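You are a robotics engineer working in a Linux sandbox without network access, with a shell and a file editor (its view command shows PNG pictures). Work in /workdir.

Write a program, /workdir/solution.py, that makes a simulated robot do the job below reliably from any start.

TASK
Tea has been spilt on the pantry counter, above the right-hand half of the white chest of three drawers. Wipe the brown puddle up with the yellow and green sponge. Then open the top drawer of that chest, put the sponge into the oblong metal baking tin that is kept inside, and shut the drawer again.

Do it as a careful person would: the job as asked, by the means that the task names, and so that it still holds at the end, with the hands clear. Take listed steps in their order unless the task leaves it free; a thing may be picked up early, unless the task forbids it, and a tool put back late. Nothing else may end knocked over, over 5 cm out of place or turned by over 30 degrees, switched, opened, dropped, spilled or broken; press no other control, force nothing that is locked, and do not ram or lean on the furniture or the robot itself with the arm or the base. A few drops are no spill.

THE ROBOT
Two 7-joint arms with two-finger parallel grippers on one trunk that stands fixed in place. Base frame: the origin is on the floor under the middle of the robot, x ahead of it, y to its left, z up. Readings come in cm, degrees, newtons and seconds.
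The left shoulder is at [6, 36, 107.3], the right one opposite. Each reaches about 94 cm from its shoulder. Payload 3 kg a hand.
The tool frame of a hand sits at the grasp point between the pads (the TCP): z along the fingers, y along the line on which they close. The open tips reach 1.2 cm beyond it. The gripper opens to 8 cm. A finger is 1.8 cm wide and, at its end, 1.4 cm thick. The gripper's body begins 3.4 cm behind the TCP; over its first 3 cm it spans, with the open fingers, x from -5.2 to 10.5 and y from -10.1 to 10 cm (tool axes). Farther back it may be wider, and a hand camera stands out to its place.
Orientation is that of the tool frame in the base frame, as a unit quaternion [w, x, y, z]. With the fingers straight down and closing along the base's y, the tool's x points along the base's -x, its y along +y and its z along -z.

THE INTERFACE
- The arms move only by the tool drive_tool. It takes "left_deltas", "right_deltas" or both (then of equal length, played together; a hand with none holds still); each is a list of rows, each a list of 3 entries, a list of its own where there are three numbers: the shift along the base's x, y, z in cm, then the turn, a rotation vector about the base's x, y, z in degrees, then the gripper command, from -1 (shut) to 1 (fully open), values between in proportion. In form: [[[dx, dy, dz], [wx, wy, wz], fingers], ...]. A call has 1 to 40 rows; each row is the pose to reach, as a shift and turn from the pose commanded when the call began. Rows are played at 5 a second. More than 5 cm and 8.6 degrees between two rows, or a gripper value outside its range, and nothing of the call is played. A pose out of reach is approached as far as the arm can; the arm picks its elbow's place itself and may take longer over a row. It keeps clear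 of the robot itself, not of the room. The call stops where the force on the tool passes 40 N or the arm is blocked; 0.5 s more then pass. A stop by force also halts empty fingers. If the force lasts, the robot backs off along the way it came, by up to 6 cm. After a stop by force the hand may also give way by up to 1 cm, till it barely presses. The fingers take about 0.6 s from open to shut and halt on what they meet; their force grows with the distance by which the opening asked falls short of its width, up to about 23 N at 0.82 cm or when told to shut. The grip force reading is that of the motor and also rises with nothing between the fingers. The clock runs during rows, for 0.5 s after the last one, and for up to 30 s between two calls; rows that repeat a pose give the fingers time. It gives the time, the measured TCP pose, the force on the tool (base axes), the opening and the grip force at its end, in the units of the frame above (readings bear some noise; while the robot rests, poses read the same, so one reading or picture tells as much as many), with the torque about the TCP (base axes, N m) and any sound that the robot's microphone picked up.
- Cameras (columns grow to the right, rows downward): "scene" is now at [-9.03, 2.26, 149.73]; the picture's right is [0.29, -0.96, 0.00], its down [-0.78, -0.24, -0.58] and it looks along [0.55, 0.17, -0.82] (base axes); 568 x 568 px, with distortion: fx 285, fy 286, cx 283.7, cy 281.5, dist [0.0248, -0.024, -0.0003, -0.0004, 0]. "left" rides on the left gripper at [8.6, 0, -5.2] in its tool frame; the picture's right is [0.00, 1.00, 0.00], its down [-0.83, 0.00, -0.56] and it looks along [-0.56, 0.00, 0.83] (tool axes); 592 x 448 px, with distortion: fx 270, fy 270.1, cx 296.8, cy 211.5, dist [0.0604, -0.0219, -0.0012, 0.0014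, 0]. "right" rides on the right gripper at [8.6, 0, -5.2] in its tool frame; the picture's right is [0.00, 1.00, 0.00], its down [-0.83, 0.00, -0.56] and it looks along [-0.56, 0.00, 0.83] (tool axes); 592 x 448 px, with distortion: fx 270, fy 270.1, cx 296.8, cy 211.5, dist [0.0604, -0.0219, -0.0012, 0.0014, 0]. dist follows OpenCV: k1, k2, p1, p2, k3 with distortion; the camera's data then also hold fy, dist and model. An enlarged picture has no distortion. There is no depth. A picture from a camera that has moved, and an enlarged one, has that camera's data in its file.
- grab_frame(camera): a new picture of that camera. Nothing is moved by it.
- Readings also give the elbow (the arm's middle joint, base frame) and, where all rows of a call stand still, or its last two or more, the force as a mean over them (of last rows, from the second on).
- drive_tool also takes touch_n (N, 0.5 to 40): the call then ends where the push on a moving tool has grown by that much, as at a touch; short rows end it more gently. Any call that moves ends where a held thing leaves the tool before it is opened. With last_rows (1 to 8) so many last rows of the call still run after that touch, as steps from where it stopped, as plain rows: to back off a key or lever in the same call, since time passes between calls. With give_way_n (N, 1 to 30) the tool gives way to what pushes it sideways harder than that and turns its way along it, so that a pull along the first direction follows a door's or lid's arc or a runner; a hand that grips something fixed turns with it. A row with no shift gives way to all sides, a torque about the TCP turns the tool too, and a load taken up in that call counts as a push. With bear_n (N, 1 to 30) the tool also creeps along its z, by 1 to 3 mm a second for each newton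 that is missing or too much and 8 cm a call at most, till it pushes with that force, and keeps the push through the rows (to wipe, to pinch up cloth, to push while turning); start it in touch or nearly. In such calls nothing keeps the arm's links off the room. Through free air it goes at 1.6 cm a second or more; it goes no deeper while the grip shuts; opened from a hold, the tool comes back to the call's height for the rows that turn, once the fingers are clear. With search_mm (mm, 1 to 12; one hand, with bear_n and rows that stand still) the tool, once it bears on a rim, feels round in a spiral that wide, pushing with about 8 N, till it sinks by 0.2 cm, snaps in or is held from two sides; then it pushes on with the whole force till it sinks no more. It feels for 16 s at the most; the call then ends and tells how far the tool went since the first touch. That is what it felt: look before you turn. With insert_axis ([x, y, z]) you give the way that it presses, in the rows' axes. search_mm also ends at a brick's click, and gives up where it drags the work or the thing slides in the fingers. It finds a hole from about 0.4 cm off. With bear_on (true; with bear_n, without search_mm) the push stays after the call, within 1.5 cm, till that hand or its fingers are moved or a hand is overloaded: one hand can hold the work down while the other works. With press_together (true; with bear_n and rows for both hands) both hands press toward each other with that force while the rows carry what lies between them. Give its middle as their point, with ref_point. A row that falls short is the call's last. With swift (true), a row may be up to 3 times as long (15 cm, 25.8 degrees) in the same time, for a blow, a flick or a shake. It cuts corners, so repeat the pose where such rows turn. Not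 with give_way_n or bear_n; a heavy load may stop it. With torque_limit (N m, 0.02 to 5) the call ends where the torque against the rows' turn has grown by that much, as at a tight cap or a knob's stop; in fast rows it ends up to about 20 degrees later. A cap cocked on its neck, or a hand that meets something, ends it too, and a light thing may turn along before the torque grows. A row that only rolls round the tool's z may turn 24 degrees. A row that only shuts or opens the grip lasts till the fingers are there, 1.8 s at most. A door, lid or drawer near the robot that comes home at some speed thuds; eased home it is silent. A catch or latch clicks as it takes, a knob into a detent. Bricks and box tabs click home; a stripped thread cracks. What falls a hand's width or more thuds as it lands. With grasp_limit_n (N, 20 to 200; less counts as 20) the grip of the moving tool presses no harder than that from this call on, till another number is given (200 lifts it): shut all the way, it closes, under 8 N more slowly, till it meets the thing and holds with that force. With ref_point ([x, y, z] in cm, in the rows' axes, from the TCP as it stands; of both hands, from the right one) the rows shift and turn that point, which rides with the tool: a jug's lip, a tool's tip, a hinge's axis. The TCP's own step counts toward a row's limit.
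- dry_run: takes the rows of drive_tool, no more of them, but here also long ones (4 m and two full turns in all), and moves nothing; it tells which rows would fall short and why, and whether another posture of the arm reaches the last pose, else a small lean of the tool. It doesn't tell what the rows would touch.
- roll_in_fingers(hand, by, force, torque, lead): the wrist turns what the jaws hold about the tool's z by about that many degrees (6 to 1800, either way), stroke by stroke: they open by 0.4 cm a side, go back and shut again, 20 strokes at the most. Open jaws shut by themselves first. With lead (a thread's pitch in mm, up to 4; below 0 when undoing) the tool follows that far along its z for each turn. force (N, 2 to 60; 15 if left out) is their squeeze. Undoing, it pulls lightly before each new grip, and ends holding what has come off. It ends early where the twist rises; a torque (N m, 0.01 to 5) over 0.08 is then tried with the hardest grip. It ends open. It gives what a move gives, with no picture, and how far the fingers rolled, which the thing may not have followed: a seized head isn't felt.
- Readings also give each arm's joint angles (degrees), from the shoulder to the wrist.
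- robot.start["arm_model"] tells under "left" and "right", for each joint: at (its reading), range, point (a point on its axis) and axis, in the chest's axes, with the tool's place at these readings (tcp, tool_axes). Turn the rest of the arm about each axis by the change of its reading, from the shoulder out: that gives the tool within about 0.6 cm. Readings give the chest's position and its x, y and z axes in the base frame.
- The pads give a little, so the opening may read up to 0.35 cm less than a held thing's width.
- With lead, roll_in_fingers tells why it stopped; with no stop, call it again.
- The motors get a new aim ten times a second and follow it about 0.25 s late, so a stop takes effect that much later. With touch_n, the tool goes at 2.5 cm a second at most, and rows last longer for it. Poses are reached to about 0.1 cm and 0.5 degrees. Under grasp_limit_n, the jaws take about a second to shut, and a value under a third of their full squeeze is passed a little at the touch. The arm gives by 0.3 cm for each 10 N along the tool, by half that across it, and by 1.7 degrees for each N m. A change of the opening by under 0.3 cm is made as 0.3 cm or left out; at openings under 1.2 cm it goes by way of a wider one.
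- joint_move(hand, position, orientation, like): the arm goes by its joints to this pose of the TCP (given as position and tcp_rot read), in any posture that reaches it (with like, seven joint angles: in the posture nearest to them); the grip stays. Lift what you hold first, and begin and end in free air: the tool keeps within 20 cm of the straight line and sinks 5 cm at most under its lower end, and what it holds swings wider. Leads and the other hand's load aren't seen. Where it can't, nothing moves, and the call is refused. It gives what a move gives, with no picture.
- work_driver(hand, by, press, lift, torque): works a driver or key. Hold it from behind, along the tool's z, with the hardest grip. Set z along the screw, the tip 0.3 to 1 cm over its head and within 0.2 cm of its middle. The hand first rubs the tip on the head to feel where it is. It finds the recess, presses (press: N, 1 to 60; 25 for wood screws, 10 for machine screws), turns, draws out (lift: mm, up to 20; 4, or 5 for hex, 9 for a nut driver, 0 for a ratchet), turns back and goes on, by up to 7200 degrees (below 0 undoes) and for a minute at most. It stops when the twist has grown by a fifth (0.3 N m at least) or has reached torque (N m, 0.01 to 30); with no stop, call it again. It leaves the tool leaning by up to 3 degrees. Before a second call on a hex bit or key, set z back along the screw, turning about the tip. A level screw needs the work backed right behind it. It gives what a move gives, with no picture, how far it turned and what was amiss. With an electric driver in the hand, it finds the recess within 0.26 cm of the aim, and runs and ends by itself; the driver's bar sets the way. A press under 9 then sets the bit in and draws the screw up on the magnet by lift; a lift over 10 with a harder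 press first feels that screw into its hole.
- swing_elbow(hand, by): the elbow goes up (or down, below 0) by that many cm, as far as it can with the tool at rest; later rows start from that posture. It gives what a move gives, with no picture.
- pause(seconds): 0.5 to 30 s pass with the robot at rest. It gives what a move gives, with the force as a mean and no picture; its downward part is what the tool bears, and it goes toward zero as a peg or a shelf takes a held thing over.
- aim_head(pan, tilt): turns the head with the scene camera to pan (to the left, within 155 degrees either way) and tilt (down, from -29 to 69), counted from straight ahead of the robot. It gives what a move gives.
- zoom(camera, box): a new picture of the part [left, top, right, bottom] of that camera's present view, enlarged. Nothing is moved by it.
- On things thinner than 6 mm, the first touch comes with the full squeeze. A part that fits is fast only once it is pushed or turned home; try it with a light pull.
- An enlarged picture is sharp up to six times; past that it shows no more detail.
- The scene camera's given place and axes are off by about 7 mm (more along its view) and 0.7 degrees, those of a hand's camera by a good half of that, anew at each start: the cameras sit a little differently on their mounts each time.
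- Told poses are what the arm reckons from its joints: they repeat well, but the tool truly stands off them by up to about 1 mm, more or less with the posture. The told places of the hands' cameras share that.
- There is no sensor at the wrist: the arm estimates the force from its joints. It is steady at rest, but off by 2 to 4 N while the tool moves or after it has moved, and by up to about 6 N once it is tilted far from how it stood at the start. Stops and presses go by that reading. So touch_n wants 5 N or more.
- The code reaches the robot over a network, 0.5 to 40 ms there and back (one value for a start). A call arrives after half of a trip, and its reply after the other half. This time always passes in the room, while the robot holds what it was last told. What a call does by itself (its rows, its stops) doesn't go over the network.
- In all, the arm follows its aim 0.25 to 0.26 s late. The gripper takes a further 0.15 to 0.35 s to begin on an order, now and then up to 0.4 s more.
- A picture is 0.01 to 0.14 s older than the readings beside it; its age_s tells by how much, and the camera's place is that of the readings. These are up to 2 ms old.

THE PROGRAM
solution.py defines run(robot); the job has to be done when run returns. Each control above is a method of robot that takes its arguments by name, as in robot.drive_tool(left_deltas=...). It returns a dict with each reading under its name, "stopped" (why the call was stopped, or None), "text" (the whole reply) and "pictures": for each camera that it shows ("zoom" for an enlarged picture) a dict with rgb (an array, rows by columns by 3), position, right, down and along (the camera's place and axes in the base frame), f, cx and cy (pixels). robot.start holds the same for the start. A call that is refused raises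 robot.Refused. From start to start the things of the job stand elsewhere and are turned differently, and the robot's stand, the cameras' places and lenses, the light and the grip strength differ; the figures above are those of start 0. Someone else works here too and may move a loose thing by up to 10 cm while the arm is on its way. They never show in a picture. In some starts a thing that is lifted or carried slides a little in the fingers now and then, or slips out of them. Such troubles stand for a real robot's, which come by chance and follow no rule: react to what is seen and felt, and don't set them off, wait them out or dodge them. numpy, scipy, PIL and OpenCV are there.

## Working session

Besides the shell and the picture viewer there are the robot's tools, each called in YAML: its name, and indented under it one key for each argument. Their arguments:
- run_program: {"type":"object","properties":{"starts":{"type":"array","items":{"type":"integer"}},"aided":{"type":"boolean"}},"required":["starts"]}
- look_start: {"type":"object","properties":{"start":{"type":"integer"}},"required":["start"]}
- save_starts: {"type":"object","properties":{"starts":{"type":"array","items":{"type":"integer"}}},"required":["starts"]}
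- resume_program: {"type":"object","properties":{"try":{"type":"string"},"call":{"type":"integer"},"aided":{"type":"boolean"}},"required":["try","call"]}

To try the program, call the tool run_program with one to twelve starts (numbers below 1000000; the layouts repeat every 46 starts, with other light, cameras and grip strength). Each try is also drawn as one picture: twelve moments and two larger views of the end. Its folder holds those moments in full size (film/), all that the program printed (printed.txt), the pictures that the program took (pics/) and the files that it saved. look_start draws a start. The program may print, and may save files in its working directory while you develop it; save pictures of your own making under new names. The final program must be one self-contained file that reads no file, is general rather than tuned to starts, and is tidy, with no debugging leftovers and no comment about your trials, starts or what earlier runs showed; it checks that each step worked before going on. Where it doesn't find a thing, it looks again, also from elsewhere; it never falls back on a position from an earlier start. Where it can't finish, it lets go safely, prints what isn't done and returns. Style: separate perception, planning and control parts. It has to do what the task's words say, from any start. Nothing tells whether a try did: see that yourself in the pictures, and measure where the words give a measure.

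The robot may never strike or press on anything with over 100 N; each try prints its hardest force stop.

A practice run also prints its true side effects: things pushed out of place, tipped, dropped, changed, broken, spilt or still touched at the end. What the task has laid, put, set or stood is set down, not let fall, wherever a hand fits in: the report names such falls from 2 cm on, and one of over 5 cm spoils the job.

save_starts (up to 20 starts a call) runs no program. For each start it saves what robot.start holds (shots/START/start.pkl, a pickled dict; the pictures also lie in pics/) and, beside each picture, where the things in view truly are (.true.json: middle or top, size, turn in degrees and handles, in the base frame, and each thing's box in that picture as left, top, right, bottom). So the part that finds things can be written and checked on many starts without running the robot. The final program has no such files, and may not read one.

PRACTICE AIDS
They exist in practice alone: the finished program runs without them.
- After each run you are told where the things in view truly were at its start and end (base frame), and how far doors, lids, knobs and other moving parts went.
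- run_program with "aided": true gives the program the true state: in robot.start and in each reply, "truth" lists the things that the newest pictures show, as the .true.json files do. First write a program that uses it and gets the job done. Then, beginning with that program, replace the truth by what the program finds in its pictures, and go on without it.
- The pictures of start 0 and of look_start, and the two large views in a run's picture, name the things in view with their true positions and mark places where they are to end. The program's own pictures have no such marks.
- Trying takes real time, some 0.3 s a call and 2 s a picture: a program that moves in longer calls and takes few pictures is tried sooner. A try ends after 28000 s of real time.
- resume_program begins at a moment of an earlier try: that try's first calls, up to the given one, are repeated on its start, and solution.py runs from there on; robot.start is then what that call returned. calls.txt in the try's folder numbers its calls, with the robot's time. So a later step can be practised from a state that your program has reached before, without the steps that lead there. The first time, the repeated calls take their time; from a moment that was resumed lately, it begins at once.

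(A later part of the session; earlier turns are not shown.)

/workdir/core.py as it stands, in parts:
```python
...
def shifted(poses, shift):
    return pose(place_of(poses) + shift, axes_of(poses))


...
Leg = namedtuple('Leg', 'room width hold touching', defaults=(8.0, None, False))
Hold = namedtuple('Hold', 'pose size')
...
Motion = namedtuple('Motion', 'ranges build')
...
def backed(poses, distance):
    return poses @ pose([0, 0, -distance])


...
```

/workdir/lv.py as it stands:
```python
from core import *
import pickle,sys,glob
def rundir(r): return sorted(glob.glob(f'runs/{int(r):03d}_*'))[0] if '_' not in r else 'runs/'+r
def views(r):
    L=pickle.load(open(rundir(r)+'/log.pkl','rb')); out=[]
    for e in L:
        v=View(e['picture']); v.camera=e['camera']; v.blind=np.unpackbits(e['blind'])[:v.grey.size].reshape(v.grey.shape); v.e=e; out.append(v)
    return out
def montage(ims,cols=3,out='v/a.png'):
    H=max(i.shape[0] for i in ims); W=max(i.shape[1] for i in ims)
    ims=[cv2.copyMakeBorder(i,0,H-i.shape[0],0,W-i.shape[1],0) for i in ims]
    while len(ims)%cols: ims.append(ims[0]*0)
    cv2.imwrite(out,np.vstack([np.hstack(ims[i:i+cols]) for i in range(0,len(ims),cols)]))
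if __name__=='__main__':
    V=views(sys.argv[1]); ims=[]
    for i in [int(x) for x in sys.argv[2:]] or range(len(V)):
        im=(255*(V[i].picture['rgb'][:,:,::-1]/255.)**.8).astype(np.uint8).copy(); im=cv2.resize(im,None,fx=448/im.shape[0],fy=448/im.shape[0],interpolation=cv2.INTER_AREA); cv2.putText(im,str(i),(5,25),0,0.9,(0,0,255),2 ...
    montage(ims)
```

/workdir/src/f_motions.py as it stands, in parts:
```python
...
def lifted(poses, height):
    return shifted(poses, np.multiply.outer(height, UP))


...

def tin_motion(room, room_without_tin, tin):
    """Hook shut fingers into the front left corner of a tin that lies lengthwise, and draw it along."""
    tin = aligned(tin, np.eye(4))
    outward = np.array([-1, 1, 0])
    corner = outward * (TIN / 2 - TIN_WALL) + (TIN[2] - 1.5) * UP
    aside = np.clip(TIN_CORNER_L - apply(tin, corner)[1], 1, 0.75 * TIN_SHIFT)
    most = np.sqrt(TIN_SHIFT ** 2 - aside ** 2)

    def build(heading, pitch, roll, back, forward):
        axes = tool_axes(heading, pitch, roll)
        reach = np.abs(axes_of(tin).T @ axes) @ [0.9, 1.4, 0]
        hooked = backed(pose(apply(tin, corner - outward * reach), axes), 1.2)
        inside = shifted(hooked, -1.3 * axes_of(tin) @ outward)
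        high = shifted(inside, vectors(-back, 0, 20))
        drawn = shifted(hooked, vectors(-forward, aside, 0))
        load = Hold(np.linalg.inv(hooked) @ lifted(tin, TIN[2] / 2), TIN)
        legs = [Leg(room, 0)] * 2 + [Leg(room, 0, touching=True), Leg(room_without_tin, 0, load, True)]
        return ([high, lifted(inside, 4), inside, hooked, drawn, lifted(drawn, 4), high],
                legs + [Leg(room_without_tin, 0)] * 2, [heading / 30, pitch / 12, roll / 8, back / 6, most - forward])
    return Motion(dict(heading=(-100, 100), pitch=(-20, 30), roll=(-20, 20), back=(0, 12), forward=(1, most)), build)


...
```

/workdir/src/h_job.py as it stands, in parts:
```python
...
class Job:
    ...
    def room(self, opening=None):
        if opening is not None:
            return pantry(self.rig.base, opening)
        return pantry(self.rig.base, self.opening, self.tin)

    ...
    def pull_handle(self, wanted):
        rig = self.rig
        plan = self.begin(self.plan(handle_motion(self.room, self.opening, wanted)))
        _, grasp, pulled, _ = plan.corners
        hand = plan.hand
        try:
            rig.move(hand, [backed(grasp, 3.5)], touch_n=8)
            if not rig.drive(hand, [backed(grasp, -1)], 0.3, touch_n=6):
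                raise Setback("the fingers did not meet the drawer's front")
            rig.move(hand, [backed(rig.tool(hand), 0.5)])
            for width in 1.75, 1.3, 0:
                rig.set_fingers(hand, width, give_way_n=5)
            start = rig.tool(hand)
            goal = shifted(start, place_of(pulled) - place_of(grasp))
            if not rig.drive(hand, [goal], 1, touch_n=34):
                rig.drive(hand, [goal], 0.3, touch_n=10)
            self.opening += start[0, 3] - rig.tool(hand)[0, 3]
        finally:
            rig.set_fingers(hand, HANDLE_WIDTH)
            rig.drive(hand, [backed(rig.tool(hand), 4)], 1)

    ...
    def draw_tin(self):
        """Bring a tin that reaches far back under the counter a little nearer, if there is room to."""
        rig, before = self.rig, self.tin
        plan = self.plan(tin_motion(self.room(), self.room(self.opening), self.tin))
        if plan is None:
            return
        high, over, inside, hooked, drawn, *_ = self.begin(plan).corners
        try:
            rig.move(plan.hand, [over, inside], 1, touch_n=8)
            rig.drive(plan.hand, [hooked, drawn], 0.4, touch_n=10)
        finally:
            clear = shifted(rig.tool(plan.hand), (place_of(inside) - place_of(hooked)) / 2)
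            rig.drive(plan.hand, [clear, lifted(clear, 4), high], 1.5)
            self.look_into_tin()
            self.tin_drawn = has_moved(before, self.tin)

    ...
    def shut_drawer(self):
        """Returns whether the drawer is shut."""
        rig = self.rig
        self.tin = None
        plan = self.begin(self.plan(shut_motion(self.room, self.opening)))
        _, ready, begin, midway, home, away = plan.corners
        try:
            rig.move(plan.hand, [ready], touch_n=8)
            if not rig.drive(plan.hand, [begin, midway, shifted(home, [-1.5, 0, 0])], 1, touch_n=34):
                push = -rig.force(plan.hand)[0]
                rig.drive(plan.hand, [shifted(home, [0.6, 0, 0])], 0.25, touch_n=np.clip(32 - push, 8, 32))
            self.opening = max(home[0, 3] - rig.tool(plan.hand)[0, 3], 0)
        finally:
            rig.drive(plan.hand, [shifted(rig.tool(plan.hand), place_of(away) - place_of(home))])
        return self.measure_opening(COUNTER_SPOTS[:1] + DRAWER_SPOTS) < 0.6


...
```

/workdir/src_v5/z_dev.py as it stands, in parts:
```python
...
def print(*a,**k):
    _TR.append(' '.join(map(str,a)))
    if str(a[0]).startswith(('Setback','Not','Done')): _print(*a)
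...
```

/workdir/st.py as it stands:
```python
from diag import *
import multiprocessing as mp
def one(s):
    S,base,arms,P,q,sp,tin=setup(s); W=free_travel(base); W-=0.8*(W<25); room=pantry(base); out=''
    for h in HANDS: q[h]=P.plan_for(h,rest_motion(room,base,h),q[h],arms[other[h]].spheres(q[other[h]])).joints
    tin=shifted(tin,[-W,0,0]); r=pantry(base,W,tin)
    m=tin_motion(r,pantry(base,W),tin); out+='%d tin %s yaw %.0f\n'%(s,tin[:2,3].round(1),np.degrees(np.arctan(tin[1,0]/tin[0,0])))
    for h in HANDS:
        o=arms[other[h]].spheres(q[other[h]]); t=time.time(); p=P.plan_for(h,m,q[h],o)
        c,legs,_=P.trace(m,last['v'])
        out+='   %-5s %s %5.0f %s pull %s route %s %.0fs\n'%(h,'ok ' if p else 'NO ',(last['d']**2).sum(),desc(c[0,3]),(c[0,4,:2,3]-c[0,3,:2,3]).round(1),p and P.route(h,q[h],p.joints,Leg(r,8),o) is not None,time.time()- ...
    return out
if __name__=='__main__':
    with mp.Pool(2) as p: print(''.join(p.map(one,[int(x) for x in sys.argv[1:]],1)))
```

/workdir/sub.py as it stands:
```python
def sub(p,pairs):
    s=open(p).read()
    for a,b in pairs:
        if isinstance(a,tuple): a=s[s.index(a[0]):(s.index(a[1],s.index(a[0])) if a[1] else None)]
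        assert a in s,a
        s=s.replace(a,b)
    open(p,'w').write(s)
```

```bash
cd /workdir && export OMP_NUM_THREADS=1 && python3 - <<'E'
from sub import sub
sub('src/f_motions.py',[
("def tin_motion(room, room_without_tin, tin):","def tin_motion(room, tin):"),
(("        load = Hold(np.linalg.inv(hooked)","    return Motion(dict(heading=(-100, 100), pitch=(-20, 30)"),
'''        return ([high, lifted(inside, 4), inside, hooked, drawn, lifted(drawn, 4), high],
                [Leg(room, 0)] * 2 + [Leg(room, 0, touching=True)] * 4,
                [heading / 30, pitch / 12, roll / 8, back / 6, 2 * (most - forward)])
'''),
])
sub('src/h_job.py',[("tin_motion(self.room(), self.room(self.opening), self.tin)","tin_motion(self.room(), self.tin)")])
E
sed -i 's/tin_motion(r,pantry(base,W),tin)/tin_motion(r,tin)/' st.py; python3 build.py dev; python3 st.py 4 13 19 20
```

```text
4 tin [  7.2 -22.6] yaw -12
   left  ok     17 (-1.6 -17.2 67.1) z=(0.20 0.10 -0.97) head -1 pull [-2.6  1. ] route True 3s
   right ok     18 (-1.6 -17.2 67.1) z=(0.21 0.09 -0.97) head -0 pull [-2.5  1. ] route True 4s
13 tin [  7.7 -24.5] yaw 4
   left  ok     20 (-2.4 -21.3 67.1) z=(0.17 -0.11 -0.98) head -1 pull [-1.6  2.8] route True 3s
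   right ok     20 (-2.4 -21.3 67.1) z=(0.16 -0.12 -0.98) head -0 pull [-1.7  2.8] route True 3s
19 tin [  0.2 -26.3] yaw -1
   left  ok     17 (-8.8 -22.1 67.0) z=(0.07 -0.32 -0.95) head -49 pull [-2.1  2.8] route True 5s
   right ok      5 (-8.8 -22.3 67.1) z=(0.05 -0.15 -0.99) head -44 pull [-2.3  2.8] route True 3s
20 tin [ -0.5 -25.6] yaw 13
   left  ok     29 (-10.4 -23.2 67.0) z=(0.01 -0.37 -0.93) head -67 pull [-1.8  2.8] route True 4s
   right ok      7 (-10.2 -23.7 67.1) z=(0.01 -0.16 -0.99) head -52 pull [-2.4  2.8] route True 3s
```

run_program:
  starts: [657,709,756,782,832]

```text
start 657: the program ran to its end; ended at 327 s after 121 calls; force stops 0; side effects: none; picture: runs/036_start657/film.png
truly, at the start (base frame, cm): sponge middle [66.5, 25.5, 89.1]; top pantry drawer middle [67.5, 32.3, 67.0], slid to 0.0 (shut 0.0, open 29.6); loaf pan middle [94.3, 24.4, 64.4], turned -41.0 degrees; black tea box middle [50.8, 48.7, 90.3], turned -130.0 degrees; chai tea box middle [44.1, 55.4, 90.3], turned -136.0 degrees; wooden tray middle [56.0, 51.1, 90.4], turned -135.0 degrees; lemon tea box middle [58.5, 56.4, 90.3], turned -133.0 degrees; mint tea box middle [51.8, 63.1, 90.3], turned -139.0 degrees
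truly, at the end (base frame, cm): sponge middle [88.4, 20.3, 63.4]; top pantry drawer middle [67.5, 32.3, 67.0], slid to 0.0 (shut 0.0, open 29.6); loaf pan middle [91.7, 24.1, 64.4], turned -46.0 degrees; chai tea box middle [44.1, 55.4, 90.3], turned -136.0 degrees; black tea box middle [50.8, 48.7, 90.3], turned -130.0 degrees; microwave timer dial middle [61.0, -54.8, 101.2], turned to 0.0 degrees (shut 0.0, open 180.0); microwave start button middle [60.3, -56.6, 94.9], slid to -0.0 (shut 0.0, open 0.3); wooden tray middle [56.0, 51.1, 90.4], turned -135.0 degrees; mint tea box middle [51.8, 63.1, 90.3], turned -139.0 degrees; microwave stop button middle [62.9, -54.0, 94.9], slid to -0.0 (shut 0.0, open 0.3); lemon tea box middle [58.5, 56.4, 90.3], turned -133.0 degrees; slotted wooden block middle [52.8, -72.7, 97.5], turned -139.0 degrees
truly, parts that move: top pantry drawer slides from 0 (shut) to 296 (open) mm: 0 at the start, 0 to 224.9 on the way, 0 at the end; microwave timer dial turns from 0 (shut) to 180 (open) degrees: 0 at the start, 0 to 0 on the way, 0 at the end; microwave start button slides from 0 (shut) to 3 (open) mm: -0 at the start, -0 to -0 on the way, -0 at the end; microwave stop button slides from 0 (shut) to 3 (open) mm: -0 at the start, -0 to -0 on the way, -0 at the end; microwave door turns from 0 (shut) to 95 (open) degrees: 0 at the start, 0 to 0 on the way, 0 at the end; kettle switch turns from 0 (shut) to 14 (open) degrees: 0 at the start, 0 to 0 on the way, 0 at the end; kettle lid turns from 0 (shut) to 82 (open) degrees: -0 at the start, -0 to -0 on the way, -0 at the end; rice cooker cook button slides from 0 (shut) to 3 (open) mm: -0 at the start, -0 to -0 on the way, -0 at the end
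Done.

start 709: the program ran to its end; ended at 337 s after 122 calls; force stops 0; side effects: sponge was let fall 2 cm into its place; picture: runs/036_start709/film.png
truly, at the start (base frame, cm): sponge middle [70.6, 15.3, 89.1]; top pantry drawer middle [74.5, 25.3, 67.0], slid to 0.0 (shut 0.0, open 29.6); loaf pan middle [102.5, 16.1, 64.4], turned 134.0 degrees; black tea box middle [57.9, 41.7, 90.3], turned -130.0 degrees; chai tea box middle [51.2, 48.4, 90.3], turned -136.0 degrees; wooden tray middle [63.1, 44.0, 90.4], turned -135.0 degrees; lemon tea box middle [65.5, 49.3, 90.3], turned -133.0 degrees; mint tea box middle [58.8, 56.0, 90.3], turned -139.0 degrees; kettle switch middle [82.8, 27.2, 91.3], turned to 0.0 degrees (shut 0.0, open 14.0); microwave door middle [84.4, -48.3, 98.7], turned to 0.0 degrees (shut 0.0, open 95.0); kettle plug middle [91.9, 48.1, 103.0], turned -45.0 degrees; kettle lid middle [93.3, 24.0, 109.0], turned to -0.0 degrees (shut 0.0, open 82.0)
truly, at the end (base frame, cm): sponge middle [96.6, 11.4, 63.4]; top pantry drawer middle [74.5, 25.3, 67.0], slid to 0.0 (shut 0.0, open 29.6); loaf pan middle [99.0, 15.7, 64.4], turned 129.0 degrees; chai tea box middle [51.2, 48.4, 90.3], turned -136.0 degrees; black tea box middle [57.9, 41.7, 90.3], turned -130.0 degrees; wooden tray middle [63.1, 44.0, 90.4], turned -135.0 degrees; mint tea box middle [58.8, 56.0, 90.3], turned -139.0 degrees; lemon tea box middle [65.5, 49.3, 90.3], turned -133.0 degrees; microwave timer dial middle [68.1, -61.9, 101.2], turned to 0.0 degrees (shut 0.0, open 180.0)
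truly, parts that move: top pantry drawer slides from 0 (shut) to 296 (open) mm: 0 at the start, 0 to 289.8 on the way, 0 at the end; kettle switch turns from 0 (shut) to 14 (open) degrees: 0 at the start, 0 to 0 on the way, 0 at the end; microwave door turns from 0 (shut) to 95 (open) degrees: 0 at the start, 0 to 0 on the way, 0 at the end; kettle lid turns from 0 (shut) to 82 (open) degrees: -0 at the start, -0 to -0 on the way, -0 at the end; toaster browning dial turns from 0 (shut) to 250 (open) degrees: 100 at the start, 100 to 100 on the way, 100 at the end; rice cooker cook button slides from 0 (shut) to 3 (open) mm: -0 at the start, -0 to -0 on the way, -0 at the end; toaster cancel button slides from 0 (shut) to 2 (open) mm: -0 at the start, -0 to -0 on the way, -0 at the end; rice cooker stop button slides from 0 (shut) to 3 (open) mm: -0 at the start, -0 to -0 on the way, -0 at the end
Done.

start 756: the program ran to its end; ended at 324 s after 121 calls; force stops 1, the hardest at 40 N; side effects: none; picture: runs/036_start756/film.png
truly, at the start (base frame, cm): sponge middle [73.5, 18.4, 89.1]; top pantry drawer middle [74.5, 25.3, 67.0], slid to 0.0 (shut 0.0, open 29.6); loaf pan middle [101.5, 16.0, 64.4], turned -32.0 degrees; black tea box middle [57.9, 41.7, 90.3], turned -130.0 degrees; chai tea box middle [51.2, 48.4, 90.3], turned -136.0 degrees; wooden tray middle [63.1, 44.0, 90.4], turned -135.0 degrees; lemon tea box middle [65.5, 49.3, 90.3], turned -133.0 degrees; mint tea box middle [58.8, 56.0, 90.3], turned -139.0 degrees; microwave door middle [84.4, -48.3, 98.7], turned to 0.0 degrees (shut 0.0, open 95.0); toaster browning dial middle [99.8, -27.1, 91.3], turned to 100.0 degrees (shut 0.0, open 250.0); toaster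 cancel button middle [102.5, -21.7, 91.3], slid to -0.0 (shut 0.0, open 0.2); kettle switch middle [82.8, 27.2, 91.3], turned to 0.0 degrees (shut 0.0, open 14.0)
truly, at the end (base frame, cm): sponge middle [95.5, 12.8, 63.4]; top pantry drawer middle [74.5, 25.3, 67.0], slid to 0.0 (shut 0.0, open 29.6); loaf pan middle [98.0, 15.7, 64.4], turned -40.0 degrees; chai tea box middle [51.2, 48.4, 90.3], turned -136.0 degrees; black tea box middle [57.9, 41.7, 90.3], turned -130.0 degrees; wooden tray middle [63.1, 44.0, 90.4], turned -135.0 degrees; mint tea box middle [58.8, 56.0, 90.3], turned -139.0 degrees; lemon tea box middle [65.5, 49.3, 90.3], turned -133.0 degrees; microwave timer dial middle [68.1, -61.9, 101.2], turned to 0.0 degrees (shut 0.0, open 180.0)
truly, parts that move: top pantry drawer slides from 0 (shut) to 296 (open) mm: 0 at the start, 0 to 289.3 on the way, 0 at the end; microwave door turns from 0 (shut) to 95 (open) degrees: 0 at the start, 0 to 0 on the way, 0 at the end; toaster browning dial turns from 0 (shut) to 250 (open) degrees: 100 at the start, 100 to 100 on the way, 100 at the end; toaster cancel button slides from 0 (shut) to 2 (open) mm: -0 at the start, -0 to -0 on the way, -0 at the end; kettle switch turns from 0 (shut) to 14 (open) degrees: 0 at the start, 0 to 0 on the way, 0 at the end; microwave stop button slides from 0 (shut) to 3 (open) mm: -0 at the start, -0 to -0 on the way, -0 at the end; microwave start button slides from 0 (shut) to 3 (open) mm: -0 at the start, -0 to -0 on the way, -0 at the end; kettle lid turns from 0 (shut) to 82 (open) degrees: -0 at the start, -0 to -0 on the way, -0 at the end
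Done.

start 782: the program ran to its end; ended at 260 s after 105 calls; force stops 0; side effects: none; picture: runs/036_start782/film.png
truly, at the start (base frame, cm): sponge middle [70.7, 9.5, 89.1]; top pantry drawer middle [74.5, 18.2, 67.0], slid to 0.0 (shut 0.0, open 29.6); loaf pan middle [96.4, 9.0, 64.4], turned -135.0 degrees; black tea box middle [57.9, 34.6, 90.3], turned -130.0 degrees; wooden tray middle [63.1, 36.9, 90.4], turned -135.0 degrees; chai tea box middle [51.2, 41.3, 90.3], turned -136.0 degrees; lemon tea box middle [65.5, 42.2, 90.3], turned -133.0 degrees; mint tea box middle [58.8, 48.9, 90.3], turned -139.0 degrees; kettle switch middle [82.8, 20.1, 91.3], turned to 0.0 degrees (shut 0.0, open 14.0); kettle lid middle [93.3, 16.9, 109.0], turned to -0.0 degrees (shut 0.0, open 82.0); kettle plug middle [91.9, 41.0, 103.0], turned -45.0 degrees; microwave door middle [84.4, -55.3, 98.7], turned to 0.0 degrees (shut 0.0, open 95.0); kettle middle [91.3, 15.0, 98.9], turned -135.0 degrees
truly, at the end (base frame, cm): sponge middle [93.6, 11.7, 63.4]; top pantry drawer middle [74.5, 18.2, 67.0], slid to 0.0 (shut 0.0, open 29.6); loaf pan middle [96.4, 9.0, 64.4], turned -135.0 degrees; chai tea box middle [51.2, 41.3, 90.3], turned -136.0 degrees; black tea box middle [57.9, 34.6, 90.3], turned -130.0 degrees; mint tea box middle [58.8, 48.9, 90.3], turned -139.0 degrees; wooden tray middle [63.1, 36.9, 90.4], turned -135.0 degrees; lemon tea box middle [65.5, 42.2, 90.3], turned -133.0 degrees
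truly, parts that move: top pantry drawer slides from 0 (shut) to 296 (open) mm: 0 at the start, 0 to 290.2 on the way, 0 at the end; kettle switch turns from 0 (shut) to 14 (open) degrees: 0 at the start, 0 to 0 on the way, 0 at the end; kettle lid turns from 0 (shut) to 82 (open) degrees: -0 at the start, -0 to -0 on the way, -0 at the end; microwave door turns from 0 (shut) to 95 (open) degrees: 0 at the start, 0 to 0 on the way, 0 at the end; rice cooker cook button slides from 0 (shut) to 3 (open) mm: -0 at the start, -0 to -0 on the way, -0 at the end; toaster cancel button slides from 0 (shut) to 2 (open) mm: -0 at the start, -0 to -0 on the way, -0 at the end; rice cooker stop button slides from 0 (shut) to 3 (open) mm: -0 at the start, -0 to -0 on the way, -0 at the end; toaster browning dial turns from 0 (shut) to 250 (open) degrees: 100 at the start, 100 to 100 on the way, 100 at the end
Done.

start 832: the program ran to its end; ended at 324 s after 120 calls; force stops 0; side effects: none; picture: runs/036_start832/film.png
truly, at the start (base frame, cm): sponge middle [65.3, 21.6, 89.1]; top pantry drawer middle [67.5, 32.3, 67.0], slid to 0.0 (shut 0.0, open 29.6); loaf pan middle [92.6, 25.4, 64.4], turned -57.0 degrees; black tea box middle [50.8, 48.7, 90.3], turned -130.0 degrees; chai tea box middle [44.1, 55.4, 90.3], turned -136.0 degrees; wooden tray middle [56.0, 51.1, 90.4], turned -135.0 degrees; lemon tea box middle [58.5, 56.4, 90.3], turned -133.0 degrees; toaster browning dial middle [92.7, -20.0, 91.3], turned to 100.0 degrees (shut 0.0, open 250.0); microwave door middle [77.3, -41.2, 98.7], turned to 0.0 degrees (shut 0.0, open 95.0); toaster cancel button middle [95.4, -14.6, 91.3], slid to -0.0 (shut 0.0, open 0.2); mint tea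 box middle [51.7, 63.1, 90.3], turned -139.0 degrees; rice cooker cook button middle [100.1, 12.2, 100.0], slid to -0.0 (shut 0.0, open 0.3); kettle switch middle [75.7, 34.2, 91.3], turned to 0.0 degrees (shut 0.0, open 14.0)
truly, at the end (base frame, cm): sponge middle [87.4, 20.5, 63.4]; top pantry drawer middle [67.5, 32.3, 67.0], slid to 0.0 (shut 0.0, open 29.6); loaf pan middle [90.1, 24.6, 64.4], turned -55.0 degrees; chai tea box middle [44.1, 55.4, 90.3], turned -136.0 degrees; black tea box middle [50.8, 48.7, 90.3], turned -130.0 degrees; microwave timer dial middle [61.0, -54.8, 101.2], turned to 0.0 degrees (shut 0.0, open 180.0); wooden tray middle [56.0, 51.1, 90.4], turned -135.0 degrees; microwave start button middle [60.3, -56.6, 94.9], slid to -0.0 (shut 0.0, open 0.3); mint tea box middle [51.7, 63.1, 90.3], turned -139.0 degrees; microwave stop button middle [62.9, -54.0, 94.9], slid to -0.0 (shut 0.0, open 0.3); lemon tea box middle [58.5, 56.4, 90.3], turned -133.0 degrees; slotted wooden block middle [52.9, -72.7, 97.5], turned -139.0 degrees
truly, parts that move: top pantry drawer slides from 0 (shut) to 296 (open) mm: 0 at the start, 0 to 224.6 on the way, 0 at the end; toaster browning dial turns from 0 (shut) to 250 (open) degrees: 100 at the start, 100 to 100 on the way, 100 at the end; microwave door turns from 0 (shut) to 95 (open) degrees: 0 at the start, 0 to 0 on the way, 0 at the end; toaster cancel button slides from 0 (shut) to 2 (open) mm: -0 at the start, -0 to -0 on the way, -0 at the end; rice cooker cook button slides from 0 (shut) to 3 (open) mm: -0 at the start, -0 to -0 on the way, -0 at the end; kettle switch turns from 0 (shut) to 14 (open) degrees: 0 at the start, 0 to 0 on the way, 0 at the end; microwave stop button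 slides from 0 (shut) to 3 (open) mm: -0 at the start, -0 to -0 on the way, -0 at the end; kettle lid turns from 0 (shut) to 82 (open) degrees: -0 at the start, -0 to -0 on the way, -0 at the end
Done.
```

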